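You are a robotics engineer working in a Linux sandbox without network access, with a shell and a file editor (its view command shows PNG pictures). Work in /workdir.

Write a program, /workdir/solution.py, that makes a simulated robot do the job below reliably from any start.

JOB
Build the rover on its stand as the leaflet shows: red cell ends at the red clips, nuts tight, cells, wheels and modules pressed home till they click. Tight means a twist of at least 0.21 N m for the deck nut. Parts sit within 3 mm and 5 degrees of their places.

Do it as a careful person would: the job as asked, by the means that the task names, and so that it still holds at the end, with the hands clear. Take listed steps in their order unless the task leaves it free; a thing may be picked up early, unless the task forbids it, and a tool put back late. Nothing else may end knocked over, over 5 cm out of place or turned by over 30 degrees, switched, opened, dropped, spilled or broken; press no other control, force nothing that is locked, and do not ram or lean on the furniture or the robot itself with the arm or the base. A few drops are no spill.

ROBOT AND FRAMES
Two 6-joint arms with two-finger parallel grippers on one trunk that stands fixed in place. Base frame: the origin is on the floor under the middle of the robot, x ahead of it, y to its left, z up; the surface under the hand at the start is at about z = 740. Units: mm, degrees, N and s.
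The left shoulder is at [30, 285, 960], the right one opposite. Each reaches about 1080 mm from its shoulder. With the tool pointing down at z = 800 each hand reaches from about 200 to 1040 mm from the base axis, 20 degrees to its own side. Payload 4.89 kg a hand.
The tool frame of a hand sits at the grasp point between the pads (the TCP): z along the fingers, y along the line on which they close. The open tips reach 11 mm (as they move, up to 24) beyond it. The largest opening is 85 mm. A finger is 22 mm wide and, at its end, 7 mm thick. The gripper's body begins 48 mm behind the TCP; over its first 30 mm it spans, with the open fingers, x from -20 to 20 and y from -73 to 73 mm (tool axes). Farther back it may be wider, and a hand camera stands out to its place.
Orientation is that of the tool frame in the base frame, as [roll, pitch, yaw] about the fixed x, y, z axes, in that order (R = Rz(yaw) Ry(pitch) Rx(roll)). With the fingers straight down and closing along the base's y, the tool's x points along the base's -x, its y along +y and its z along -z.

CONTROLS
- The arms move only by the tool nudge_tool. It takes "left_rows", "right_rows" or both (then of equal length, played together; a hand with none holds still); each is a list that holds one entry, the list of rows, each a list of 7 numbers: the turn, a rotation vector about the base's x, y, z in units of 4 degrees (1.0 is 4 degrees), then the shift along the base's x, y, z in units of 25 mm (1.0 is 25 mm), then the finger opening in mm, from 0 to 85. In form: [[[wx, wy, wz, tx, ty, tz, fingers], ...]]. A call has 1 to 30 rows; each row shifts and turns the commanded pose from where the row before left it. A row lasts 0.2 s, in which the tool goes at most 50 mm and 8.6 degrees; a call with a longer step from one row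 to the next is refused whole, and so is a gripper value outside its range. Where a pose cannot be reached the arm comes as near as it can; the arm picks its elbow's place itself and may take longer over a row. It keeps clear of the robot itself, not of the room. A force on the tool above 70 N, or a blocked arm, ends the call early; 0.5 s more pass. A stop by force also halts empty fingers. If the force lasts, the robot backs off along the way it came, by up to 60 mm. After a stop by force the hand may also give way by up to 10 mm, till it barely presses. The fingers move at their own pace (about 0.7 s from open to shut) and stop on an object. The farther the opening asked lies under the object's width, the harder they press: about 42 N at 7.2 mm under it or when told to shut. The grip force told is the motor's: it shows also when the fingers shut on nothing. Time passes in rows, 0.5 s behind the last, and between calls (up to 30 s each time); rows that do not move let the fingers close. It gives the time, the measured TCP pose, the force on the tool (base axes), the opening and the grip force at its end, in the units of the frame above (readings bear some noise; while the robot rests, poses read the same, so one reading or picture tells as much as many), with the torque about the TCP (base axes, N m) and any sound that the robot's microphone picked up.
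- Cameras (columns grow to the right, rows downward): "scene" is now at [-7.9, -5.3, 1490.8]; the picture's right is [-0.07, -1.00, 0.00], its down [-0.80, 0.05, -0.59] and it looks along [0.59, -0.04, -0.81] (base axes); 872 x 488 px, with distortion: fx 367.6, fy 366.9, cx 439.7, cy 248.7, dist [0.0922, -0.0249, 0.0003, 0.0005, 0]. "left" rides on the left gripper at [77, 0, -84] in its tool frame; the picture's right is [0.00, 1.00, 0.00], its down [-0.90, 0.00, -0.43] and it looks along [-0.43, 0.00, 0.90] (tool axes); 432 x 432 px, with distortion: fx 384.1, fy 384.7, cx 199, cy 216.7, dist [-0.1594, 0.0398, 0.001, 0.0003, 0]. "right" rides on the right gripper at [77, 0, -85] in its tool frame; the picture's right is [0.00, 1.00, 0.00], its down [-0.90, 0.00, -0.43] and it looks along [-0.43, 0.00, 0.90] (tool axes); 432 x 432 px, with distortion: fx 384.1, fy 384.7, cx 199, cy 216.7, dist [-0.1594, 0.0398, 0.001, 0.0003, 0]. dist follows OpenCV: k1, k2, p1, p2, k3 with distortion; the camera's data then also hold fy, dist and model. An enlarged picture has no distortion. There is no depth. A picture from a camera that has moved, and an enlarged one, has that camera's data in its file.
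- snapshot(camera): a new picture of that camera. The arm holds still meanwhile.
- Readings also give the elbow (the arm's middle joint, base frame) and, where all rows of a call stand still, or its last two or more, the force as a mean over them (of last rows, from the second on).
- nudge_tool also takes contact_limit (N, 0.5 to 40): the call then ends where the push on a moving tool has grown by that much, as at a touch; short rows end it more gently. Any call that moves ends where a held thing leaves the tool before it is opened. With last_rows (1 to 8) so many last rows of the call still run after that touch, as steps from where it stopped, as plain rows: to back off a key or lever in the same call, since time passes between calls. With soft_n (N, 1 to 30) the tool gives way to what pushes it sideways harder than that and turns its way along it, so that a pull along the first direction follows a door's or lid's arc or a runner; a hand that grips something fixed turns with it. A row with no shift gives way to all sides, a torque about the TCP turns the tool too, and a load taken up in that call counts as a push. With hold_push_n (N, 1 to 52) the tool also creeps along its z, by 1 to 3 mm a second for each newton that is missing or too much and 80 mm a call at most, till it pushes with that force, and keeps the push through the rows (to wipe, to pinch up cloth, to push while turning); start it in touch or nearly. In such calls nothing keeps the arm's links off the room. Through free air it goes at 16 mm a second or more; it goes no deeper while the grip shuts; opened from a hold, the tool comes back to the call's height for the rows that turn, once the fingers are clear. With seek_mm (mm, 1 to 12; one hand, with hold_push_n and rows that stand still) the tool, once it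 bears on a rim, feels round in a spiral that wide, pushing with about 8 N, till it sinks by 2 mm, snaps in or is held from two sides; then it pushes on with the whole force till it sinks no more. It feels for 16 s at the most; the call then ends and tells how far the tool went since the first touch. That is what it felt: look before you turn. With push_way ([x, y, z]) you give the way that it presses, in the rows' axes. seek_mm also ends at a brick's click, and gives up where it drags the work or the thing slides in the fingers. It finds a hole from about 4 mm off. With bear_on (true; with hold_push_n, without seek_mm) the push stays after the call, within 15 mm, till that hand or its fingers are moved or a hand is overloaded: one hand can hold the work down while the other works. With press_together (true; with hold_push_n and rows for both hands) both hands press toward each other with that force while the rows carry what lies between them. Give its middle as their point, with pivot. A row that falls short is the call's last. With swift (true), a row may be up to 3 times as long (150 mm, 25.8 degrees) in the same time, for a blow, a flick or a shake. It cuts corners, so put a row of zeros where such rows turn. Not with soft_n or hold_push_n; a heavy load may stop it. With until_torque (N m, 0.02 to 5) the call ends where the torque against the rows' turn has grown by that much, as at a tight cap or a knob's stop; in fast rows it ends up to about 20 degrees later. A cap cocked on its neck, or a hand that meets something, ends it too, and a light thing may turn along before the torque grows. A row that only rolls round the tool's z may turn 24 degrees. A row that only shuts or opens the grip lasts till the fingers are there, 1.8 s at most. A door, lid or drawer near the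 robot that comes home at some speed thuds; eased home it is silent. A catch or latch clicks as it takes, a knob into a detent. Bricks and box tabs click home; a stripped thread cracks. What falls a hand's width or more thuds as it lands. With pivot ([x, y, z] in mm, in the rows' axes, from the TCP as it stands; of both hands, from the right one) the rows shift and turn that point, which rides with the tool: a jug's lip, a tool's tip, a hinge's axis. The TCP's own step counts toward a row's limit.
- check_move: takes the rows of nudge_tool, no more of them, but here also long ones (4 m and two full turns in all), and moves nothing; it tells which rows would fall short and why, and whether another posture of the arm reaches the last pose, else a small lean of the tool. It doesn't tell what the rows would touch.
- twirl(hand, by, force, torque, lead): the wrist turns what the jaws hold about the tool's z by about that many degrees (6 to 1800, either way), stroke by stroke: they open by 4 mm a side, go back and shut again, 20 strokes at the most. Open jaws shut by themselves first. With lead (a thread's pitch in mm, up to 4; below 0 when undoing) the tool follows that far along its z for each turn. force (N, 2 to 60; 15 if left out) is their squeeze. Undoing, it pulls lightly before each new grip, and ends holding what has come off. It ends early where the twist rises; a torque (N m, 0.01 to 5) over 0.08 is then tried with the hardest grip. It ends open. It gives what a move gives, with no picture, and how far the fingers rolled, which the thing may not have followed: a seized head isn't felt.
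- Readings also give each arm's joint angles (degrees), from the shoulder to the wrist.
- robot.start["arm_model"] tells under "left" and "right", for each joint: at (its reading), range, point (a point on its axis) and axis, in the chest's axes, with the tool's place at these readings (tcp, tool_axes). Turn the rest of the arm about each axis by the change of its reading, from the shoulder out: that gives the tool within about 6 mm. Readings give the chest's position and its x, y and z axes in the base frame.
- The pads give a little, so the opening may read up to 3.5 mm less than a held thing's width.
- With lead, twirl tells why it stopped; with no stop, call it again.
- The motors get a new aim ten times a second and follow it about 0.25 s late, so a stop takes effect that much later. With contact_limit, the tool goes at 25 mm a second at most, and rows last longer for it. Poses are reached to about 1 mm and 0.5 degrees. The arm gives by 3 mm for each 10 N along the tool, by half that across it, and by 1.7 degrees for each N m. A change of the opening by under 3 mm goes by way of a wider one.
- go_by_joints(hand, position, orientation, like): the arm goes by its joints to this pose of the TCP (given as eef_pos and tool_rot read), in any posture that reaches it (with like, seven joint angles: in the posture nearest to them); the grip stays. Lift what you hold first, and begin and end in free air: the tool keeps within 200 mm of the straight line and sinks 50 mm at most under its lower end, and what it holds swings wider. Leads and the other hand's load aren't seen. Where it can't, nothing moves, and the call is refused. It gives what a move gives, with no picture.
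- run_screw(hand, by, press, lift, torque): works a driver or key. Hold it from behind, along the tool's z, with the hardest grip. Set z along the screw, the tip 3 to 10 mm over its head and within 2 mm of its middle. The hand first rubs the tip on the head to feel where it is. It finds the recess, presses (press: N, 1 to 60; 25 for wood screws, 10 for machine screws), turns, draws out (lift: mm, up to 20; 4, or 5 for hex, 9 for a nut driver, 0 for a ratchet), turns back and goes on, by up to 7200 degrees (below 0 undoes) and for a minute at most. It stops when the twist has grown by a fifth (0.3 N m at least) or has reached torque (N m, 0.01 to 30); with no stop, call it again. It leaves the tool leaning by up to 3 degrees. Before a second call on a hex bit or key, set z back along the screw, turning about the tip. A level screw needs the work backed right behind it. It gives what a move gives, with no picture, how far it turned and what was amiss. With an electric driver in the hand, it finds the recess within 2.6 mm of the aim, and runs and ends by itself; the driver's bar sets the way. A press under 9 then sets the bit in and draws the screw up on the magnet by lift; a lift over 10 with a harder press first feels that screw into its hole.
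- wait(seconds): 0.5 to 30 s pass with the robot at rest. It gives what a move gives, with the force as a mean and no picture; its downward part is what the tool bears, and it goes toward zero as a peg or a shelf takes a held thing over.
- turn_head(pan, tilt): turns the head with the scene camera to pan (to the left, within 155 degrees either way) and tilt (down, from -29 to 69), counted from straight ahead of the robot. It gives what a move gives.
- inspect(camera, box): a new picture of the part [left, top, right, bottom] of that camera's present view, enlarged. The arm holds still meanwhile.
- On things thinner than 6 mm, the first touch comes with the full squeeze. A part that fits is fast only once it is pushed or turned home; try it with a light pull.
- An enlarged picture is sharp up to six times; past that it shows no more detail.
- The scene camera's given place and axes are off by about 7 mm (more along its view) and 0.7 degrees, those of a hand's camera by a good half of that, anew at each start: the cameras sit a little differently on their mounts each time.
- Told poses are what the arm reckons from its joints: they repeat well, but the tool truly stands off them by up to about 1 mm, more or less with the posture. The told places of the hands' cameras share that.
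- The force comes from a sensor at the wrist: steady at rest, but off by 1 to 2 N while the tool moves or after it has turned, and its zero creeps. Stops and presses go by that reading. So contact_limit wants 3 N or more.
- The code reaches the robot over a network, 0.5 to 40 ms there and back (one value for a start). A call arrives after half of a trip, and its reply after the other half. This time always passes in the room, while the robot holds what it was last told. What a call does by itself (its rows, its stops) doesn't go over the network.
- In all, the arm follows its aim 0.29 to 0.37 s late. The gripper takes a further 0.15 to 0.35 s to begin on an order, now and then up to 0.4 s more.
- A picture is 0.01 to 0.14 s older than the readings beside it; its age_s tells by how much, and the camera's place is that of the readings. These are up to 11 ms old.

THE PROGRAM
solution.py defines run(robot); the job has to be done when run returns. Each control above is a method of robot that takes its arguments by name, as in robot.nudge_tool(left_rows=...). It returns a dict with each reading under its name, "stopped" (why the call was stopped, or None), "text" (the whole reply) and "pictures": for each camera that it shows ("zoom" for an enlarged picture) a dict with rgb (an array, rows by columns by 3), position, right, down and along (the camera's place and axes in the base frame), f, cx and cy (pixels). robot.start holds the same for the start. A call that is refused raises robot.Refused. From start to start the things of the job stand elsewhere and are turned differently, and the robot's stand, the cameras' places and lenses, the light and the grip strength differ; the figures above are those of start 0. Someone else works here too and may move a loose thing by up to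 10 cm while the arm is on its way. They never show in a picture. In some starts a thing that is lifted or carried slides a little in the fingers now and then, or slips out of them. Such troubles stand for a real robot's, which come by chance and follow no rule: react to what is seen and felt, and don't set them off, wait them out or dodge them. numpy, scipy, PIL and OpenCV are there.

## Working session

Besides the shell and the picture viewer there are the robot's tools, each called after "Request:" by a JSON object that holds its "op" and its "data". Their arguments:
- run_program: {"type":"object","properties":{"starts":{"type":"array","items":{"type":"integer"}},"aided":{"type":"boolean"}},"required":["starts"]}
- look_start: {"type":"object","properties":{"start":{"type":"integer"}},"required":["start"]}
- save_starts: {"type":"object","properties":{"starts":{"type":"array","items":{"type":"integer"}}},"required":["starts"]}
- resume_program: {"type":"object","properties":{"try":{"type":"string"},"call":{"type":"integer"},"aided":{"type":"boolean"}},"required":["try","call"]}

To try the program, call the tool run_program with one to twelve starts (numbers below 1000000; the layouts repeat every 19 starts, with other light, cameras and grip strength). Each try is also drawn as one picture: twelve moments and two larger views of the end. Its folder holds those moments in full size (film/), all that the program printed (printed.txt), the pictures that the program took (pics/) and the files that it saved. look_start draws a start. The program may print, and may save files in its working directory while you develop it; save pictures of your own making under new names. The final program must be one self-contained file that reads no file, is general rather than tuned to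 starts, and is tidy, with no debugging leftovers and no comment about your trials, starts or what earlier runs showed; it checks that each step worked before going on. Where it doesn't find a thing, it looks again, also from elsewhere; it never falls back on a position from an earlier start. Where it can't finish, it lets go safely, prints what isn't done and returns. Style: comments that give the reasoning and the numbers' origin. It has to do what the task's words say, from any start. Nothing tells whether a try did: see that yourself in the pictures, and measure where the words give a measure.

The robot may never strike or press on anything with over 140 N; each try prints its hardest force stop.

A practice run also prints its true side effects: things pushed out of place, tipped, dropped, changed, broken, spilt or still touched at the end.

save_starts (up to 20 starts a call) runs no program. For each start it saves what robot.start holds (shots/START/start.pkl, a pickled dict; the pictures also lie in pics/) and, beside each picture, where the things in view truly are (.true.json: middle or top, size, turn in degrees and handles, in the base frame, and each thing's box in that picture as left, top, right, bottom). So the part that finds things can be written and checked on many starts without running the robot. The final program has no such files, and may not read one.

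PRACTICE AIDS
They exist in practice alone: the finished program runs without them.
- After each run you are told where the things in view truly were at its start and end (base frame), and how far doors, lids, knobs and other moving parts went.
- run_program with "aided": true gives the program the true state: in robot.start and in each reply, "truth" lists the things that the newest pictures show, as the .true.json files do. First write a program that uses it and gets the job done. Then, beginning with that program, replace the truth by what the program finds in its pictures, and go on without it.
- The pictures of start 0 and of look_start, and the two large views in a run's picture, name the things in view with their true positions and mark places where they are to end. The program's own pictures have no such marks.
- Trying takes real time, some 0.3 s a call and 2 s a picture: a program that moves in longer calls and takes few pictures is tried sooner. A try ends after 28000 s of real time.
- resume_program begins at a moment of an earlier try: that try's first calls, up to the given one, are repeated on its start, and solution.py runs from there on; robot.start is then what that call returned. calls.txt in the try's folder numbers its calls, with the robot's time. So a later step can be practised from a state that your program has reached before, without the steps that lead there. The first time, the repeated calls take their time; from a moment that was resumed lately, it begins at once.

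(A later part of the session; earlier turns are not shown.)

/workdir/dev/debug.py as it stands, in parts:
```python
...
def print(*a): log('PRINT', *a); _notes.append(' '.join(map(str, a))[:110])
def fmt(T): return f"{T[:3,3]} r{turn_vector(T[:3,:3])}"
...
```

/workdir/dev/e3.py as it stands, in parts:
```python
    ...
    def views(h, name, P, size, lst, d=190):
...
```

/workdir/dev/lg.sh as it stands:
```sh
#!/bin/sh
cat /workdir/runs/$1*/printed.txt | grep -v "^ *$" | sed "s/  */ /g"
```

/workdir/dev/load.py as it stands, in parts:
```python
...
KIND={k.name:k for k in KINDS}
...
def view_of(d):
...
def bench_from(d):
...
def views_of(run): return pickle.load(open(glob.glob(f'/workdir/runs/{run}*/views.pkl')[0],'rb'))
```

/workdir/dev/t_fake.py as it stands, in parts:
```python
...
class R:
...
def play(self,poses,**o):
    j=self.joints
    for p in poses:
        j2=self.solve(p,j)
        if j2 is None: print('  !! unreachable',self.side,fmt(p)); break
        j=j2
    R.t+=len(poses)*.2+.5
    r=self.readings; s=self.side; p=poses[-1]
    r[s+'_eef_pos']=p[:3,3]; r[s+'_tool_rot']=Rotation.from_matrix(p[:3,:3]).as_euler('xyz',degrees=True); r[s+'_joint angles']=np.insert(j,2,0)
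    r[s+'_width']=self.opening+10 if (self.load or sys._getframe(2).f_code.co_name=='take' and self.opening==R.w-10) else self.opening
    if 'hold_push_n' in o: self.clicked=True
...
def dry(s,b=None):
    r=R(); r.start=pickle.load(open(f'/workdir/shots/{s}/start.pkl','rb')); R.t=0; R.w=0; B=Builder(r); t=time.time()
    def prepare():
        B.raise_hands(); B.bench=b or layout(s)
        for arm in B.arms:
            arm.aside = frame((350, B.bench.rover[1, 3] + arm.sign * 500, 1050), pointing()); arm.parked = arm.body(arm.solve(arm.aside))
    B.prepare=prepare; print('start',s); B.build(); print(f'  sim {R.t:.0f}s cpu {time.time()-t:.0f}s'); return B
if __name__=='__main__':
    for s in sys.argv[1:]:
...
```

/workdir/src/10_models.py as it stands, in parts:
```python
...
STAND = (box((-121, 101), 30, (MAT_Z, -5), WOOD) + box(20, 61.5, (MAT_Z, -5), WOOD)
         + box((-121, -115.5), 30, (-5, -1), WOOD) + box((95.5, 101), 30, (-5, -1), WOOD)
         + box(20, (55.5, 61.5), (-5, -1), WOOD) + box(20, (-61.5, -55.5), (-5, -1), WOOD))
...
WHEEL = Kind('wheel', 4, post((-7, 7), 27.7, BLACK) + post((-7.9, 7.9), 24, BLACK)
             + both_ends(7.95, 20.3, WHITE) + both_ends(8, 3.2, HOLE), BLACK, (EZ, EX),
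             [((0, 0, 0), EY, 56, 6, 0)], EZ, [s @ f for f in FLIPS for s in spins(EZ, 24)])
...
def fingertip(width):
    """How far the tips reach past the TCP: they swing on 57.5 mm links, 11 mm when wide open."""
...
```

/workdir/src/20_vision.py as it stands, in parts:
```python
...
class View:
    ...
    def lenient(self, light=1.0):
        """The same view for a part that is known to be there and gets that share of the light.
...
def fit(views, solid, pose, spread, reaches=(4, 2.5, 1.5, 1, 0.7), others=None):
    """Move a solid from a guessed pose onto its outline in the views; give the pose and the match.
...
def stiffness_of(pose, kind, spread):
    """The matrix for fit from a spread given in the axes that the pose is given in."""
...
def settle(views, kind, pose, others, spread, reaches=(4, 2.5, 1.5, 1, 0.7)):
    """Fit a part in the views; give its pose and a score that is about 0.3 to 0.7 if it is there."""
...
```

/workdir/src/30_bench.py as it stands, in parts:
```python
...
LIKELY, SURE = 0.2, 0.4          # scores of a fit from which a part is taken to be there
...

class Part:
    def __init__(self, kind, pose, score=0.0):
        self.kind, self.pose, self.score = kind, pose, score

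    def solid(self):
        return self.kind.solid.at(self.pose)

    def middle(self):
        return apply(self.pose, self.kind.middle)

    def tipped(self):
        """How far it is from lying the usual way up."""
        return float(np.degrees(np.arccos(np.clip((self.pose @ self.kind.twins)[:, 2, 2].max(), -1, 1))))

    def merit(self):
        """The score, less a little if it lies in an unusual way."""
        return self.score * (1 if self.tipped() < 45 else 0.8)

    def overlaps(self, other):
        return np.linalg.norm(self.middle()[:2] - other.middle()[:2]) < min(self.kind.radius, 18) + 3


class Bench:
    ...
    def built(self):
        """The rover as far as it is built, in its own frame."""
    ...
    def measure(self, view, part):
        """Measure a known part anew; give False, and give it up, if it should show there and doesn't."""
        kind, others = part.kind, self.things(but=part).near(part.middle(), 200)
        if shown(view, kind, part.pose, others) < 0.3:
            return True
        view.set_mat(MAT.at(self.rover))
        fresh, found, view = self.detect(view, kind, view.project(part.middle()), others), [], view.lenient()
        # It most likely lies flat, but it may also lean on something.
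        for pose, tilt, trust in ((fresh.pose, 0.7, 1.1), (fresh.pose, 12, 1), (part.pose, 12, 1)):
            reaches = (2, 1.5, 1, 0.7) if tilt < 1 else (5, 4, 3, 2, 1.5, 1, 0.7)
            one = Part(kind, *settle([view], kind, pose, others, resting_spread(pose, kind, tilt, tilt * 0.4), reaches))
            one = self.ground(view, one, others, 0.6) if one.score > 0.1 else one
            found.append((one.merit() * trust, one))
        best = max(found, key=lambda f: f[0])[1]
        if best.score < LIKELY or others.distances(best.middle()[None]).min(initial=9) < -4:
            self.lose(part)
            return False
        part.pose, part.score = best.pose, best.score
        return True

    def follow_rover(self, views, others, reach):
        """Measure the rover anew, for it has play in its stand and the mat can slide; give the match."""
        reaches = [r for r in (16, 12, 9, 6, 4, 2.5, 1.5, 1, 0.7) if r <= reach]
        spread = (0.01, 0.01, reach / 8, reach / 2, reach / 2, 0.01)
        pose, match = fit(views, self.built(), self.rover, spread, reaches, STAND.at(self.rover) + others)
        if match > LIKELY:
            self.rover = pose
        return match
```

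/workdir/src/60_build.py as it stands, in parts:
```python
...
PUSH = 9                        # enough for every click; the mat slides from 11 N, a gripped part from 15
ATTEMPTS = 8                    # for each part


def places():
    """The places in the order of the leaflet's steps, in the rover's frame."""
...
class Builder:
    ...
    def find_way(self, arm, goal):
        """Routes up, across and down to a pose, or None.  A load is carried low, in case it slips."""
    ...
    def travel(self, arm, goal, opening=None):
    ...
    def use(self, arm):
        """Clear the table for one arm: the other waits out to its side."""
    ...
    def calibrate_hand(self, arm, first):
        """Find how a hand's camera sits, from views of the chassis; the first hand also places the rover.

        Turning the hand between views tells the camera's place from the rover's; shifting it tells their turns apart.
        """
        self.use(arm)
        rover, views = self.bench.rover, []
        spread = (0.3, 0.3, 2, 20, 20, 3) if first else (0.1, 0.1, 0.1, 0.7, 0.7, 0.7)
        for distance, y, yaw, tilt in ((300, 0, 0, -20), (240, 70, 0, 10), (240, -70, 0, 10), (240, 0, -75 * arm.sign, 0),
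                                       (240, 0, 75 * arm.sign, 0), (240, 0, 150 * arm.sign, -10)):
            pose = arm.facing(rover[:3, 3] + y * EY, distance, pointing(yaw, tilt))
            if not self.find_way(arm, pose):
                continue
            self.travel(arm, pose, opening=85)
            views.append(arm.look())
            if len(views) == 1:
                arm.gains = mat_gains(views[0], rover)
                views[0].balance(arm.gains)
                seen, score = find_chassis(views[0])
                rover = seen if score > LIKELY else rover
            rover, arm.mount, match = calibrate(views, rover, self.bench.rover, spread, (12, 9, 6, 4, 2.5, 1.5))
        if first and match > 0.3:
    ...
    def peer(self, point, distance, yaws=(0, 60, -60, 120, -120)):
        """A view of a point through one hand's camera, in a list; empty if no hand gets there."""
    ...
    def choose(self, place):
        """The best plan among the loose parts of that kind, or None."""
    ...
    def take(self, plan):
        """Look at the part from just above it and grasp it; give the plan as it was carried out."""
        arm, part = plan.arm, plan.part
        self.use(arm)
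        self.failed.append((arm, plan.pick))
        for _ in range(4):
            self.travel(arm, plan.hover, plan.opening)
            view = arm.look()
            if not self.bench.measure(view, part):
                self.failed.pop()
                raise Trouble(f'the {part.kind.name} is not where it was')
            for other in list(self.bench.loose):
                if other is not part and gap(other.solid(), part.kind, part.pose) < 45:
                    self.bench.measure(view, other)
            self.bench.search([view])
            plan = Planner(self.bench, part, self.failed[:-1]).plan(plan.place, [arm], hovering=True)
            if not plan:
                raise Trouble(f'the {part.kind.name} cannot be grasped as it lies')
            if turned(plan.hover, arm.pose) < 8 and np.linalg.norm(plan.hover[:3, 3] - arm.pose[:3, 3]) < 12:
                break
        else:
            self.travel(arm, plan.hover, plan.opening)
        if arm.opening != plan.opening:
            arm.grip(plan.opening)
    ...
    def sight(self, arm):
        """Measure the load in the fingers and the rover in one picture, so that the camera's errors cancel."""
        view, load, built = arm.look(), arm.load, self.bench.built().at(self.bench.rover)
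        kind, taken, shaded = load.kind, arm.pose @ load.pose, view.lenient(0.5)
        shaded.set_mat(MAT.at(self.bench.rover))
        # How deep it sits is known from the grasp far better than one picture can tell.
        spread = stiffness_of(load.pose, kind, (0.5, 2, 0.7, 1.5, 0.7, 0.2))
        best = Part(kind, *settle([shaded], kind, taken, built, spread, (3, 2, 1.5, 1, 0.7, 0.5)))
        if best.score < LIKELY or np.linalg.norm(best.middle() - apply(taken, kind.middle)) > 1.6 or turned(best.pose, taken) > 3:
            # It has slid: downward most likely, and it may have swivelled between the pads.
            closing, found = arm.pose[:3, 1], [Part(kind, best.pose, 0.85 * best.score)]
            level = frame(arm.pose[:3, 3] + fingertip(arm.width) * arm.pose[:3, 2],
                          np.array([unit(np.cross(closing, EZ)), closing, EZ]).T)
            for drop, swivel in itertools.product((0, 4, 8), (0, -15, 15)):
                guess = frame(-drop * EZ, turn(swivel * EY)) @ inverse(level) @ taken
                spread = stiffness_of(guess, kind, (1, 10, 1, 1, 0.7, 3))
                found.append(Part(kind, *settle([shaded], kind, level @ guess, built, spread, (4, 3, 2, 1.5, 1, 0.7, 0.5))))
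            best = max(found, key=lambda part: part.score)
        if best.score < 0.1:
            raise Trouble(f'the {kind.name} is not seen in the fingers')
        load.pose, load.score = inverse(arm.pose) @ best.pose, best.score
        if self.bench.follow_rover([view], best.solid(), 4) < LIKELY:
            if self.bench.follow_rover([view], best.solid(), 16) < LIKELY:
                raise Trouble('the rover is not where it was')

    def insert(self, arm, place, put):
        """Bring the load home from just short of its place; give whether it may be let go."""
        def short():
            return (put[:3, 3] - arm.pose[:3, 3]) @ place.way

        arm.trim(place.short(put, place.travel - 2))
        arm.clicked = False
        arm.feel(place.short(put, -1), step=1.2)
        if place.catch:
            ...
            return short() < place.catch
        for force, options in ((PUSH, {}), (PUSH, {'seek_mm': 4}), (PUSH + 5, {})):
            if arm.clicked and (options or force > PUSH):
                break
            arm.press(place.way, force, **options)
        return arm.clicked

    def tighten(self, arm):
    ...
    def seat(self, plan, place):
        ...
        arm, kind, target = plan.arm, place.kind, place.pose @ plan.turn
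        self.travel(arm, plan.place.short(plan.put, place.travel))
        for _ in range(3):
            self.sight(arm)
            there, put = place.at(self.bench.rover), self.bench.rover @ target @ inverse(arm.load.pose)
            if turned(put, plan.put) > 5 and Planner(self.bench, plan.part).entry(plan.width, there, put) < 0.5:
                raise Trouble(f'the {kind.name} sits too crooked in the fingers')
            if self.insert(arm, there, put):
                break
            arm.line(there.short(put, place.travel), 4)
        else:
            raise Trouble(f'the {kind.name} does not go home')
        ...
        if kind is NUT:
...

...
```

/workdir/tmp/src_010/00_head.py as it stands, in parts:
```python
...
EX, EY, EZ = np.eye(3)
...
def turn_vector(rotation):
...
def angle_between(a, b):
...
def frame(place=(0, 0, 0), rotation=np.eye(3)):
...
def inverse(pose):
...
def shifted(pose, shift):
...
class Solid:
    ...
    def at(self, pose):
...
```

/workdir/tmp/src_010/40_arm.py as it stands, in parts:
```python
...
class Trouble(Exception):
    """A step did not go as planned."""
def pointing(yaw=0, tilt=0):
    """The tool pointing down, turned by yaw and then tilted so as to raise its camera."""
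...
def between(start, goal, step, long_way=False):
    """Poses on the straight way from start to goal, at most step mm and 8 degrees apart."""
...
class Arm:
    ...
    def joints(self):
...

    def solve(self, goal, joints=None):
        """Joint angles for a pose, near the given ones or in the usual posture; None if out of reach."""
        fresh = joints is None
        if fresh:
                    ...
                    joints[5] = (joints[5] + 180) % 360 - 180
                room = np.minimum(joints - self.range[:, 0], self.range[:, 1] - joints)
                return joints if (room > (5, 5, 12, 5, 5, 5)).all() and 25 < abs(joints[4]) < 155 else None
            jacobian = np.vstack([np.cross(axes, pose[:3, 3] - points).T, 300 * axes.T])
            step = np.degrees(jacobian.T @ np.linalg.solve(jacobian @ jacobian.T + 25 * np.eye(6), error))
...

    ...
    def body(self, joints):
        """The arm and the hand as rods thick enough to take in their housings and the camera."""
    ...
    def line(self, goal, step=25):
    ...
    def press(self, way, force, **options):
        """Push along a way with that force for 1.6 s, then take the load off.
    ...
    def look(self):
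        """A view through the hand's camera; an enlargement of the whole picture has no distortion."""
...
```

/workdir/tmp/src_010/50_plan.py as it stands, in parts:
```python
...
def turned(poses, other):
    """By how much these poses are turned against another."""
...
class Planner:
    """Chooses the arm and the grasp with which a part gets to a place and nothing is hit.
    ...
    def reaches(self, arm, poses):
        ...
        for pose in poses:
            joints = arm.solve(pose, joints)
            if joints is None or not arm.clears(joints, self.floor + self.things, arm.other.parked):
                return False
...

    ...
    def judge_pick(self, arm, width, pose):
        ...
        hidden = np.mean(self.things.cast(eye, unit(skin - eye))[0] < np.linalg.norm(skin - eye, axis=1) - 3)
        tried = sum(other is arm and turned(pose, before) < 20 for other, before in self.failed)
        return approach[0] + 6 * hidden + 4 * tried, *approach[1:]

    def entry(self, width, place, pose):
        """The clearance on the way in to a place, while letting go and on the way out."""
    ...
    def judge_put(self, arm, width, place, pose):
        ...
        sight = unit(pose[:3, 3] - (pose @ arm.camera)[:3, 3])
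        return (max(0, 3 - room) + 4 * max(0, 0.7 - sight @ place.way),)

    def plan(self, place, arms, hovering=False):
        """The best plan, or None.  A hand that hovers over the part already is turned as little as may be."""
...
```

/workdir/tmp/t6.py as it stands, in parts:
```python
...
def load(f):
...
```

```bash
cd /workdir && export OMP_NUM_THREADS=1 && dev/lg.sh 010_start5 | grep -A12 "^.1030 3507s c368. ==== wheel" | cut -c1-200; cat > tmp/a.py <<'E'
sys_argv=[]
exec(open('/workdir/dev/t_fake.py').read().split("if __name__")[0])
def setup(run,s,i):
    D=views_of(run); d=D[i]; r=R(); r.start=pickle.load(open(f'/workdir/shots/{s}/start.pkl','rb')); R.t=0;R.w=0; B=Builder(r); B.bench=bench_from(d)
    for arm in B.arms:
        arm.aside = frame((350, B.bench.rover[1, 3] + arm.sign * 500, 1050), pointing()); arm.parked = arm.body(arm.solve(arm.aside))
        put(arm,arm.aside)
    return B,D
def put(arm,p,j=None):
    j=arm.solve(p,j); r=arm.readings; s=arm.side
    r[s+'_eef_pos']=p[:3,3]; r[s+'_tool_rot']=Rotation.from_matrix(p[:3,:3]).as_euler('xyz',degrees=True); r[s+'_joint angles']=np.insert(j,2,0)
B,D=setup('010_start5',5,56)
P=places()[12]; plan=B.choose(P.at(B.bench.rover)); arm=plan.arm
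print(plan.cost,arm.side,fmt(plan.hover),arm.solve(plan.hover),arm.joints, arm.range.T)
print(B.find_way(arm,plan.hover) is not None)
for lw in (0,1):
    j=arm.joints
    for p in between(arm.pose,shifted(plan.hover,60*EZ),30,lw):
        j=arm.solve(p,j); print(lw,p[:3,3],j)
        if j is None: break
E
python3 tmp/a.py
```

```text
[1030 3507s c368] ==== wheel
[1030 3507s c368] plan wheel 0.2s cost 19.4 left w56 o72 lean 45/45 yaw 15/89 mid [ 6. 0. 17.] slide [0. 0. 0.]
[1036 3518s c369] PRINT wheel: there is no free way for the left arm
[1040 3526s c371] plan wheel 0.2s cost 18.7 left w56 o72 lean 45/45 yaw 45/89 mid [ 6. 0. 17.] slide [0. 0. 0.]
[1045 3538s c374] v56 measure wheel True 0.4 at [-116.8 272.9 -23.3] moved [2.1 0.1 0.4] tipped 0.36
[1045 3538s c374] v56 measure wheel True 0.39 at [-118.2 363.2 -23. ] moved [2.3 0.6 0.8] tipped 0.78
[1045 3539s c374] plan wheel 0.2s cost 18.7 left w56 o72 lean 45/45 yaw 45/89 mid [ 6. 0. 17.] slide [0. 0. 0.]
[1062 3587s c384] v57 sight wheel w 56.0 score 0.31 load moved [ 0.73 -0.67 0.09] turned [ 0.1 -1.4 -0.2] rover [ 0.3 2.17 -1.35]
[1069 3609s c389] nudge cont=4 off [ 0.18 12.2 0.41] F [0.8 0.5 0.3] w 56.0 TOUCH :: 
[1072 3626s c390] nudge hold=9 off [-0.22 -0.2 0.91] F [0.4 5.6 0.8] w 56.0 None :: heard: snap
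[1073 3636s c391] insert wheel True off [-0.12 -0.1 0.71]
[1076 3648s c393] ==== wheel
[1076 3648s c393] plan wheel 0.1s cost 16.5 left w56 o72 lean 44/52 yaw 45/-64 mid [-6. -0. 15.] slide [0. 0. 0.]
18.66937029507434 left [333.   165.27 801.81] r[-17.74 134.23   7.12] [ 45.13  32.09 151.92 210.45 127.59  51.02] [-23.44 -33.28 126.68  93.41  90.   -23.46] [[-170.  -95.    2.  -66. -170. -175.]
 [ 170.  112.  164.  273.  170.  175.]]
False
0 [ 348.45  378.56 1032.89] [-19.47 -35.86 131.3   99.52  89.67 -18.11]
0 [ 346.91  357.23 1015.78] [-14.76 -37.71 135.78 106.23  90.01 -12.04]
0 [345.36 335.9  998.68] [ -9.24 -38.51 140.05 113.71  91.18  -5.29]
0 [343.82 314.57 981.57] [ -2.94 -37.9  144.04 122.11  93.32   2.05]
0 [342.27 293.24 964.46] [  4.03 -35.45 147.63 131.55  96.46   9.75]
0 [340.73 271.92 947.35] [ 11.42 -30.85 150.67 142.   100.55  17.54]
0 [339.18 250.59 930.24] None
1 [ 349.65  395.1  1046.16] [-22.57 -33.91 127.73  94.74  89.92 -29.63]
1 [ 349.31  390.31 1042.32] [-21.71 -34.51 128.77  96.09  89.83 -35.81]
1 [ 348.96  385.52 1038.48] [-20.81 -35.08 129.81  97.47  89.76 -41.94]
1 [ 348.61  380.73 1034.64] [-19.87 -35.62 130.84  98.87  89.72 -48.04]
1 [ 348.27  375.94 1030.8 ] [-18.9  -36.13 131.86 100.3   89.72 -54.11]
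1 [ 347.92  371.16 1026.96] [-17.89 -36.59 132.87 101.77  89.75 -60.14]
1 [ 347.57  366.37 1023.12] [-16.84 -37.02 133.88 103.26  89.82 -66.13]
1 [ 347.22  361.58 1019.27] [-15.75 -37.4  134.87 104.8   89.92 -72.08]
1 [ 346.88  356.79 1015.43] [-14.62 -37.73 135.86 106.37  90.07 -78.  ]
1 [ 346.53  352.   1011.59] [-13.45 -38.01 136.84 107.97  90.26 -83.89]
1 [ 346.18  347.22 1007.75] [-12.24 -38.24 137.8  109.62  90.49 -89.74]
1 [ 345.84  342.43 1003.91] [-10.99 -38.4  138.76 111.31  90.77 -95.55]
1 [ 345.49  337.64 1000.07] [  -9.7   -38.5   139.7   113.05   91.1  -101.34]
1 [345.14 332.85 996.23] [  -8.36  -38.52  140.63  114.83   91.47 -107.09]
1 [344.8  328.06 992.39] [  -6.99  -38.48  141.54  116.66   91.89 -112.82]
1 [344.45 323.28 988.55] [  -5.57  -38.35  142.44  118.54   92.37 -118.52]
1 [344.1  318.49 984.71] [  -4.12  -38.14  143.32  120.47   92.89 -124.2 ]
1 [343.76 313.7  980.87] [  -2.64  -37.84  144.18  122.45   93.47 -129.85]
1 [343.41 308.91 977.03] [  -1.12  -37.45  145.02  124.49   94.1  -135.49]
1 [343.06 304.12 973.19] [   0.43  -36.96  145.84  126.57   94.77 -141.11]
1 [342.71 299.34 969.35] [   2.01  -36.37  146.64  128.71   95.5  -146.72]
1 [342.37 294.55 965.51] [   3.62  -35.67  147.41  130.9    96.28 -152.32]
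1 [342.02 289.76 961.67] [   5.25  -34.86  148.15  133.15   97.11 -157.92]
1 [341.67 284.97 957.82] [   6.9   -33.95  148.87  135.44   97.99 -163.51]
1 [341.33 280.19 953.98] [   8.56  -32.92  149.55  137.79   98.91 -169.1 ]
1 [340.98 275.4  950.14] None
```

```bash
cd /workdir && export OMP_NUM_THREADS=1 && python3 - <<'E'
def sub(p,a,b):
    s=open(p).read(); assert s.count(a)==1,(p,a,s.count(a)); open(p,'w').write(s.replace(a,b))
p='src/40_arm.py'
sub(p,'''    def solve(self, goal, joints=None):
        """Joint angles for a pose, near the given ones or in the usual posture; None if out of reach."""
''','''    def solve(self, goal, joints=None, spare=0):
        """Joint angles for a pose, near the given ones or in the usual posture; None if out of reach.

        They keep spare degrees more than is needed from the stops, and from a straight elbow or wrist.
        """
''')
sub(p,'''                room = np.minimum(joints - self.range[:, 0], self.range[:, 1] - joints)
                return joints if (room > (5, 5, 12, 5, 5, 5)).all() and 25 < abs(joints[4]) < 155 else None
''','''                room = np.minimum(joints - self.range[:, 0], self.range[:, 1] - joints) - (3, 3, 7, 3, 3, 3)
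                return joints if min(*room, 70 - abs(abs(joints[4]) - 90)) > spare else None
''')
p='src/50_plan.py'
sub(p,"            joints = arm.solve(pose, joints)\n","            joints = arm.solve(pose, joints, 6)         # the way there needs some leeway\n")
sub(p,"        tried = sum(other is arm and turned(pose, before) < 20 for other, before in self.failed)\n",
"""        tried = sum(other is arm and turned(pose, before) < 20 and np.linalg.norm(pose[:3, 3] - before[:3, 3]) < 25
                    for other, before in self.failed)
""")
sub(p,"4 * max(0, 0.7 - sight @ place.way),)","8 * max(0, 0.7 - sight @ place.way),)")
p='src/30_bench.py'
sub(p,'''        part.pose, part.score = best.pose, best.score
        return True
''','''        # A grazing view tells distances poorly: it only moves a part that has plainly gone elsewhere.
        if not grazing(view.eye, part.middle()) or np.linalg.norm(best.middle() - part.middle()) > 5:
            part.pose, part.score = best.pose, best.score
        return True
''')
sub(p,'''class Part:
''','''def grazing(eye, point):
    """Whether a camera there looks down on the point at less than 35 degrees."""
    return angle_between(eye - point, EZ) > 55


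class Part:
''')
sub(p,'''    def follow_rover(self, views, others, reach):
        """Measure the rover anew, for it has play in its stand and the mat can slide; give the match."""
        reaches = [r for r in (16, 12, 9, 6, 4, 2.5, 1.5, 1, 0.7) if r <= reach]
        spread = (0.01, 0.01, reach / 8, reach / 2, reach / 2, 0.01)
        pose, match = fit(views, self.built(), self.rover, spread, reaches, STAND.at(self.rover) + others)
        if match > LIKELY:
            self.rover = pose
        return match
''','''    def follow_rover(self, views, others, reach):
        """Measure the rover anew, for it has play in its stand and the mat can slide; give it as seen, or None.

        Its height doesn't change, but a view from the side shows how far the arm errs in height there.
        """
        reaches = [r for r in (16, 12, 9, 6, 4, 2.5, 1.5, 1, 0.7) if r <= reach]
        spread = (0.01, 0.01, reach / 8, reach / 2, reach / 2, 1 if grazing(views[0].eye, self.rover[:3, 3]) else 0.01)
        pose, match = fit(views, self.built(), self.rover, spread, reaches, STAND.at(self.rover) + others)
        if match < LIKELY:
            return None
        self.rover = shifted(pose, EZ * (self.rover[2, 3] - pose[2, 3]))
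        return pose
''')
p='src/60_build.py'
sub(p,'''        self.use(arm)
        self.failed.append((arm, plan.pick))
        for _ in range(4):
            self.travel(arm, plan.hover, plan.opening)
            view = arm.look()
            if not self.bench.measure(view, part):
                self.failed.pop()
                raise Trouble(f'the {part.kind.name} is not where it was')
''','''        self.failed.append((arm, plan.pick))
        if grazing((plan.hover @ arm.camera)[:3, 3], part.middle()):
            self.use(arm)
            if not all(self.bench.measure(view, part) for view in self.peer(part.middle(), 170)):
                raise Trouble(f'the {part.kind.name} is not where it was')
        self.use(arm)
        for _ in range(4):
            self.travel(arm, plan.hover, plan.opening)
            view = arm.look()
            if not self.bench.measure(view, part):
                raise Trouble(f'the {part.kind.name} is not where it was')
''')
sub(p,'''        """Measure the load in the fingers and the rover in one picture, so that the camera's errors cancel."""
''','''        """Measure the load in the fingers and the rover in one picture, so that the camera's errors cancel.

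        Give the rover's pose as it is seen.
        """
''')
sub(p,'''        if self.bench.follow_rover([view], best.solid(), 4) < LIKELY:
            if self.bench.follow_rover([view], best.solid(), 16) < LIKELY:
                raise Trouble('the rover is not where it was')
''','''        for reach in (4, 16):
            rover = self.bench.follow_rover([view], best.solid(), reach)
            if rover is not None:
                return rover
        raise Trouble('the rover is not where it was')
''')
sub(p,'''        for force, options in ((PUSH, {}), (PUSH, {'seek_mm': 4}), (PUSH + 5, {})):
            if arm.clicked and (options or force > PUSH):
                break
            arm.press(place.way, force, **options)
        return arm.clicked
''','''        arm.press(place.way, PUSH)
        if not arm.clicked:
            arm.press(place.way, PUSH, seek_mm=4)
            arm.press(place.way, PUSH + 5 * (place.kind is not WHEEL and not arm.clicked))
        return arm.clicked
''')
sub(p,'''        self.travel(arm, plan.place.short(plan.put, place.travel))
        for _ in range(3):
            self.sight(arm)
            there, put = place.at(self.bench.rover), self.bench.rover @ target @ inverse(arm.load.pose)
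            if turned(put, plan.put) > 5 and Planner(self.bench, plan.part).entry(plan.width, there, put) < 0.5:
                raise Trouble(f'the {kind.name} sits too crooked in the fingers')
            if self.insert(arm, there, put):
                break
            arm.line(there.short(put, place.travel), 4)
''','''        start = plan.place.short(plan.put, place.travel)
        for _ in range(3):
            # A wheel in front of its shaft would hide the rover, so it is sighted from higher up.
            self.travel(arm, shifted(start, EZ * LOOKOUT * (kind is WHEEL)))
            rover = self.sight(arm)
            there, put = place.at(rover), rover @ target @ inverse(arm.load.pose)
            if turned(put, plan.put) > 5 and Planner(self.bench, plan.part).entry(plan.width, there, put) < 0.5:
                raise Trouble(f'the {kind.name} sits too crooked in the fingers')
            if self.insert(arm, there, put):
                break
            start = there.short(put, place.travel)
            arm.line(start, 4)
''')
sub(p,"ATTEMPTS = 8                    # for each part\n","ATTEMPTS = 8                    # for each part\nLOOKOUT = 60                    # from this height the camera sees the rover under a held wheel\n")
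E
sed -n '/def find_way/,/def use/p' src/60_build.py
```

```text
    def find_way(self, arm, goal):
        """Routes up, across and down to a pose, or None.  A load is carried low, in case it slips."""
        start = arm.pose
        for height, detour in itertools.product((20, 40, 60, 85, 120, 170, 240), (0, 1, 2)):
            corners = [shifted(pose, EZ * max(0, self.bench.rover[2, 3] + height - pose[2, 3])) for pose in (start, goal)]
            if detour == 1:                             # set the hand upright for the way across
                corners[1:1] = [frame(pose[:3, 3], swing(pose[:3, 2], -EZ) @ pose[:3, :3]) for pose in corners]
            if detour == 2:                             # go by the middle of the table
                middle = self.bench.rover[:3, 3] + (-60, 100 * arm.sign, height)
                corners.insert(1, frame(middle, swing(start[:3, 2], -EZ) @ start[:3, :3]))
            legs, joints = [], arm.joints
            for a, b in zip([start, *corners], [*corners, goal]):
                legs.append(arm.route(a, b, joints, 30))
                if legs[-1] is None:
                    break
                joints = legs[-1][-1][1]
            if legs[-1] and self.is_free(arm, sum(legs[1:-1], [])):
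                return [[pose for pose, _ in leg] for leg in legs]
        return None

    def travel(self, arm, goal, opening=None):
        legs = self.find_way(arm, goal)
        if not legs:
            raise Trouble(f'there is no free way for the {arm.side} arm')
        for number, leg in enumerate(legs):
            if number == 1 and opening is not None:
                arm.opening = opening
            if number == 1 or np.abs(twist_between(arm.pose, leg[-1])).max() > 2:
                arm.follow(leg)

    def use(self, arm):
```

```bash
cd /workdir && export OMP_NUM_THREADS=1 && cat > tmp/a.py <<'E'
exec(open('/workdir/dev/load.py').read())
for run in ('010_start12','010_start6','010_start5'):
    D=views_of(run)
    for i,d in enumerate(D):
        if d['tag']=='inspect' and d.get('fits'):
            n,p=d['fits'][0]; k=KIND[n]; b=bench_from(d); v=view_of(d)
            if n=='nut': print('   nut hand above seat', d['tool'][2,3]-40-b.rover[2,3]-33-fingertip(28), d['width'])
            P=min([q for q in places() if q.kind is k],key=lambda q:np.linalg.norm((b.rover@q.pose)[:3,3]-p[:3,3]))
            tw=min(k.twins,key=lambda t:turned(b.rover@P.pose@t,p)); part=Part(k,P.pose@tw)
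            b.follow_rover([v],part.solid().at(b.rover),4); wanted=b.rover@part.pose
            q,s=settle([v.lenient()],k,wanted,b.built().at(b.rover),stiffness_of(part.pose,k,(5,5,2,.5,.5,3)),(5,4,2.5,1.5,1,.7))
            print(run,i,n,round(s,2),(q[:3,3]-wanted[:3,3]).round(1),turn_vector(q[:3,:3]@wanted[:3,:3].T).round(1))
E
python3 tmp/a.py; grep -n "twirl" runs/010_start6*/calls.txt | head -3 | cut -c1-300
```

```text
010_start12 15 spacer 0.43 [-0.1  0.2  0.1] [-0.3 -1.8  0. ]
010_start12 18 spacer 0.42 [-0.   0.1  0.7] [-0.2 -2.4  0. ]
010_start12 29 motor 0.57 [0.  0.2 1. ] [0.1 0.6 1. ]
010_start12 32 motor 0.58 [-0.   0.1  0.4] [ 0.2 -0.   1.2]
010_start12 35 motor 0.59 [-0.  -0.   0.6] [ 0.3  0.  -1.2]
010_start12 38 motor 0.59 [ 0.  -0.1  0.4] [ 0.4  0.2 -0.9]
010_start12 41 deck 0.68 [0.2 0.1 0.6] [-0.3 -0.4  0.4]
   nut hand above seat 1.6033697187733367 40.1
010_start12 44 nut 0.54 [-0.1 -0.3  0.2] [ 0.5 -1.7  0. ]
   nut hand above seat 2.8029401938216267 41.3
010_start12 47 nut 0.52 [-0.1  0.  -0.3] [-0.6 -1.8  0. ]
010_start6 15 spacer 0.4 [-0.1  0.4  1.3] [-0.3 -2.   0. ]
010_start6 18 spacer 0.45 [-0.1 -0.2 -0.9] [ 0.3 -3.1  0. ]
010_start6 27 motor 0.58 [-0.1  0.1 -0. ] [ 0.  -0.1  1. ]
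010_start6 30 motor 0.55 [-0.2  0.2  0. ] [-0.3 -1.   0.2]
010_start6 33 motor 0.56 [ 0.3 -0.3 -2.8] [-0.4 -0.7 -0.9]
010_start6 36 motor 0.6 [-0.1 -0.  -0.4] [ 0.7 -0.9 -0.5]
010_start6 39 deck 0.73 [0.2 0.3 1.6] [-0.7 -0.6 -0.2]
   nut hand above seat 0.7970788622046427 41.6
010_start6 42 nut 0.57 [ 0.  -0.2  0.5] [ 1.3 -1.8 -0. ]
   nut hand above seat 0.3958531628042863 38.7
010_start6 45 nut 0.61 [ 0.1 -0.1  0.3] [ 1.5 -1.4 -0. ]
010_start5 15 spacer 0.41 [-0.  -0.4 -0.3] [ 0.5 -2.  -0. ]
010_start5 18 spacer 0.46 [-0.1 -0.2 -0.6] [ 0.3 -2.6 -0. ]
010_start5 27 motor 0.6 [-0.1  0.1 -0.3] [0.3 0.4 0.7]
010_start5 30 motor 0.59 [-0.   0.1 -0.2] [-0.6  0.1  0.5]
010_start5 33 motor 0.64 [ 0.1 -0.1 -0.2] [ 0.   0.8 -0.9]
010_start5 46 motor 0.48 [-0.1 -0.1 -2.4] [ 6.8 -0.3 -0.5]
010_start5 49 deck 0.74 [0.4 0.6 0.2] [-0.1 -0.4 -0.1]
   nut hand above seat 3.9074484528730125 39.0
010_start5 52 nut 0.56 [ 0.1 -0.3 -0.5] [ 0.9 -0.8 -0. ]
   nut hand above seat 3.2082755931052986 41.6
010_start5 55 nut 0.57 [ 0.1 -0.1 -0.7] [ 0.8 -0.7 -0. ]
261:261 556.2 s twirl
262:262 620.1 s twirl
263:263 656.5 s twirl
```

```bash
cd /workdir && export OMP_NUM_THREADS=1 && cat > tmp/a.py <<'E'
exec(open('/workdir/dev/load.py').read())
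for run in ('010_start5','010_start6','010_start12'):
    D=views_of(run); last=None
    for i,d in enumerate(D):
        if d['tag']=='sight' and d.get('fits'): last=d['fits'][0]
        if d['tag']=='inspect' or d['tag']=='peer' and D[i-1]['tag']=='inspect':
            n,p=last; k=KIND[n]; b=bench_from(d); v=view_of(d)
            P=min([q for q in places() if q.kind is k],key=lambda q:np.linalg.norm((b.rover@q.pose)[:2,3]-p[:2,3]))
            tw=min(k.twins,key=lambda t:turned(b.rover@P.pose@t,p)); part=Part(k,P.pose@tw)
            b.follow_rover([v],part.solid().at(b.rover),4); wanted=b.rover@part.pose; o=b.built().at(b.rover)
            q,s=settle([v.lenient()],k,wanted,o,stiffness_of(part.pose,k,(5,5,2,.5,.5,3)),(5,4,2.5,1.5,1,.7))
            q0,s0=settle([v.lenient()],k,wanted,o,stiffness_of(part.pose,k,(.3,.3,1,.3,.3,.15)),(1.5,1,.7))
            hs=[settle([v.lenient()],k,shifted(wanted,-z*EZ),o,stiffness_of(part.pose,k,(.3,.3,1,.3,.3,.15)),(1.5,1,.7))[1] for z in (3,6)]
            print(run,i,d['tag'],n,round(s,2),(q[:3,3]-wanted[:3,3]).round(1),turn_vector(q[:3,:3]@wanted[:3,:3].T).round(1),'seated',round(s0,2),(q0[:3,3]-wanted[:3,3]).round(1),'if 3/6 high',np.round(hs,2))
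E
python3 tmp/a.py;  python3 dev/show.py 010_start5 3 1.25 36 37 40 41 45 46 raw
```

```text
010_start5 15 inspect spacer 0.41 [-0.  -0.4 -0.3] [ 0.5 -2.  -0. ] seated 0.37 [-0.1 -0.4 -0. ] if 3/6 high [0.33 0.2 ]
010_start5 18 inspect spacer 0.46 [-0.1 -0.2 -0.6] [ 0.3 -2.6 -0. ] seated 0.38 [-0.2 -0.2 -0. ] if 3/6 high [0.41 0.24]
010_start5 27 inspect motor 0.6 [-0.1  0.1 -0.3] [0.3 0.4 0.7] seated 0.6 [-0. -0. -0.] if 3/6 high [0.29 0.23]
010_start5 30 inspect motor 0.59 [-0.   0.1 -0.2] [-0.6  0.1  0.5] seated 0.58 [-0.  0. -0.] if 3/6 high [0.26 0.22]
010_start5 33 inspect motor 0.64 [ 0.1 -0.1 -0.2] [ 0.   0.8 -0.9] seated 0.62 [ 0.1  0.  -0. ] if 3/6 high [0.31 0.23]
010_start5 36 inspect motor 0.55 [0.2 0.1 1.7] [-7.5  1.1 -1.2] seated 0.39 [ 0.3  0.2 -0. ] if 3/6 high [0.34 0.25]
010_start5 37 peer motor 0.54 [ 0.7 -0.  -0.4] [-7.6  0.   0. ] seated 0.38 [0.3 0.4 0.1] if 3/6 high [0.19 0.11]
010_start5 40 inspect motor 0.51 [-0.  -0.2 -2. ] [-3.6 -0.2 -0.9] seated 0.46 [-0.1 -0.4 -0.1] if 3/6 high [0.56 0.5 ]
010_start5 41 peer motor 0.42 [ 0.3 -0.3 -2.6] [-4.5 -1.3 -1.1] seated 0.34 [-0.2 -0.1 -0. ] if 3/6 high [0.43 0.51]
010_start5 46 inspect motor 0.48 [-0.1 -0.1 -2.4] [ 6.8 -0.3 -0.5] seated 0.44 [-0.2  0.1 -0. ] if 3/6 high [0.55 0.58]
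010_start5 49 inspect deck 0.74 [0.4 0.6 0.2] [-0.1 -0.4 -0.1] seated 0.74 [0.4 0.6 0.1] if 3/6 high [0.41 0.26]
010_start5 52 inspect nut 0.56 [ 0.1 -0.3 -0.5] [ 0.9 -0.8 -0. ] seated 0.55 [-0.2 -0.4 -0. ] if 3/6 high [0.62 0.08]
010_start5 55 inspect nut 0.57 [ 0.1 -0.1 -0.7] [ 0.8 -0.7 -0. ] seated 0.56 [-0.3 -0.3 -0. ] if 3/6 high [0.64 0.09]
010_start6 15 inspect spacer 0.4 [-0.1  0.4  1.3] [-0.3 -2.   0. ] seated 0.36 [0.1 0.4 0. ] if 3/6 high [0.22 0.14]
010_start6 18 inspect spacer 0.45 [-0.1 -0.2 -0.9] [ 0.3 -3.1  0. ] seated 0.33 [-0.2 -0.1 -0. ] if 3/6 high [0.39 0.21]
010_start6 27 inspect motor 0.58 [-0.1  0.1 -0. ] [ 0.  -0.1  1. ] seated 0.57 [-0.1  0.1  0. ] if 3/6 high [0.27 0.22]
010_start6 30 inspect motor 0.55 [-0.2  0.2  0. ] [-0.3 -1.   0.2] seated 0.54 [-0.3  0.2  0. ] if 3/6 high [0.26 0.2 ]
010_start6 33 inspect motor 0.56 [ 0.3 -0.3 -2.8] [-0.4 -0.7 -0.9] seated 0.48 [ 0.1 -0.2 -0. ] if 3/6 high [0.56 0.38]
010_start6 36 inspect motor 0.6 [-0.1 -0.  -0.4] [ 0.7 -0.9 -0.5] seated 0.56 [-0.3  0.1 -0. ] if 3/6 high [0.4  0.22]
010_start6 39 inspect deck 0.73 [0.2 0.3 1.6] [-0.7 -0.6 -0.2] seated 0.65 [0.4 0.4 0.4] if 3/6 high [0.31 0.17]
010_start6 42 inspect nut 0.57 [ 0.  -0.2  0.5] [ 1.3 -1.8 -0. ] seated 0.54 [ 0.  -0.2  0. ] if 3/6 high [0.52 0.06]
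010_start6 45 inspect nut 0.61 [ 0.1 -0.1  0.3] [ 1.5 -1.4 -0. ] seated 0.59 [-0.  -0.2  0. ] if 3/6 high [0.56 0.07]
010_start12 15 inspect spacer 0.43 [-0.1  0.2  0.1] [-0.3 -1.8  0. ] seated 0.4 [-0.   0.2 -0. ] if 3/6 high [0.33 0.2 ]
010_start12 18 inspect spacer 0.42 [-0.   0.1  0.7] [-0.2 -2.4  0. ] seated 0.38 [0.1 0.1 0. ] if 3/6 high [0.29 0.2 ]
010_start12 29 inspect motor 0.57 [0.  0.2 1. ] [0.1 0.6 1. ] seated 0.56 [0.1 0.5 0.1] if 3/6 high [0.24 0.19]
010_start12 32 inspect motor 0.58 [-0.   0.1  0.4] [ 0.2 -0.   1.2] seated 0.58 [-0.1  0.3  0. ] if 3/6 high [0.26 0.19]
010_start12 35 inspect motor 0.59 [-0.  -0.   0.6] [ 0.3  0.  -1.2] seated 0.59 [-0.  -0.3  0.1] if 3/6 high [0.25 0.18]
010_start12 38 inspect motor 0.59 [ 0.  -0.1  0.4] [ 0.4  0.2 -0.9] seated 0.57 [ 0.  -0.3  0. ] if 3/6 high [0.25 0.19]
010_start12 41 inspect deck 0.68 [0.2 0.1 0.6] [-0.3 -0.4  0.4] seated 0.67 [0.3 0.1 0.3] if 3/6 high [0.34 0.19]
010_start12 44 inspect nut 0.54 [-0.1 -0.3  0.2] [ 0.5 -1.7  0. ] seated 0.53 [-0.1 -0.3  0. ] if 3/6 high [0.51 0.06]
010_start12 47 inspect nut 0.52 [-0.1  0.  -0.3] [-0.6 -1.8  0. ] seated 0.5 [-0.4  0.1 -0. ] if 3/6 high [0.53 0.08]
```

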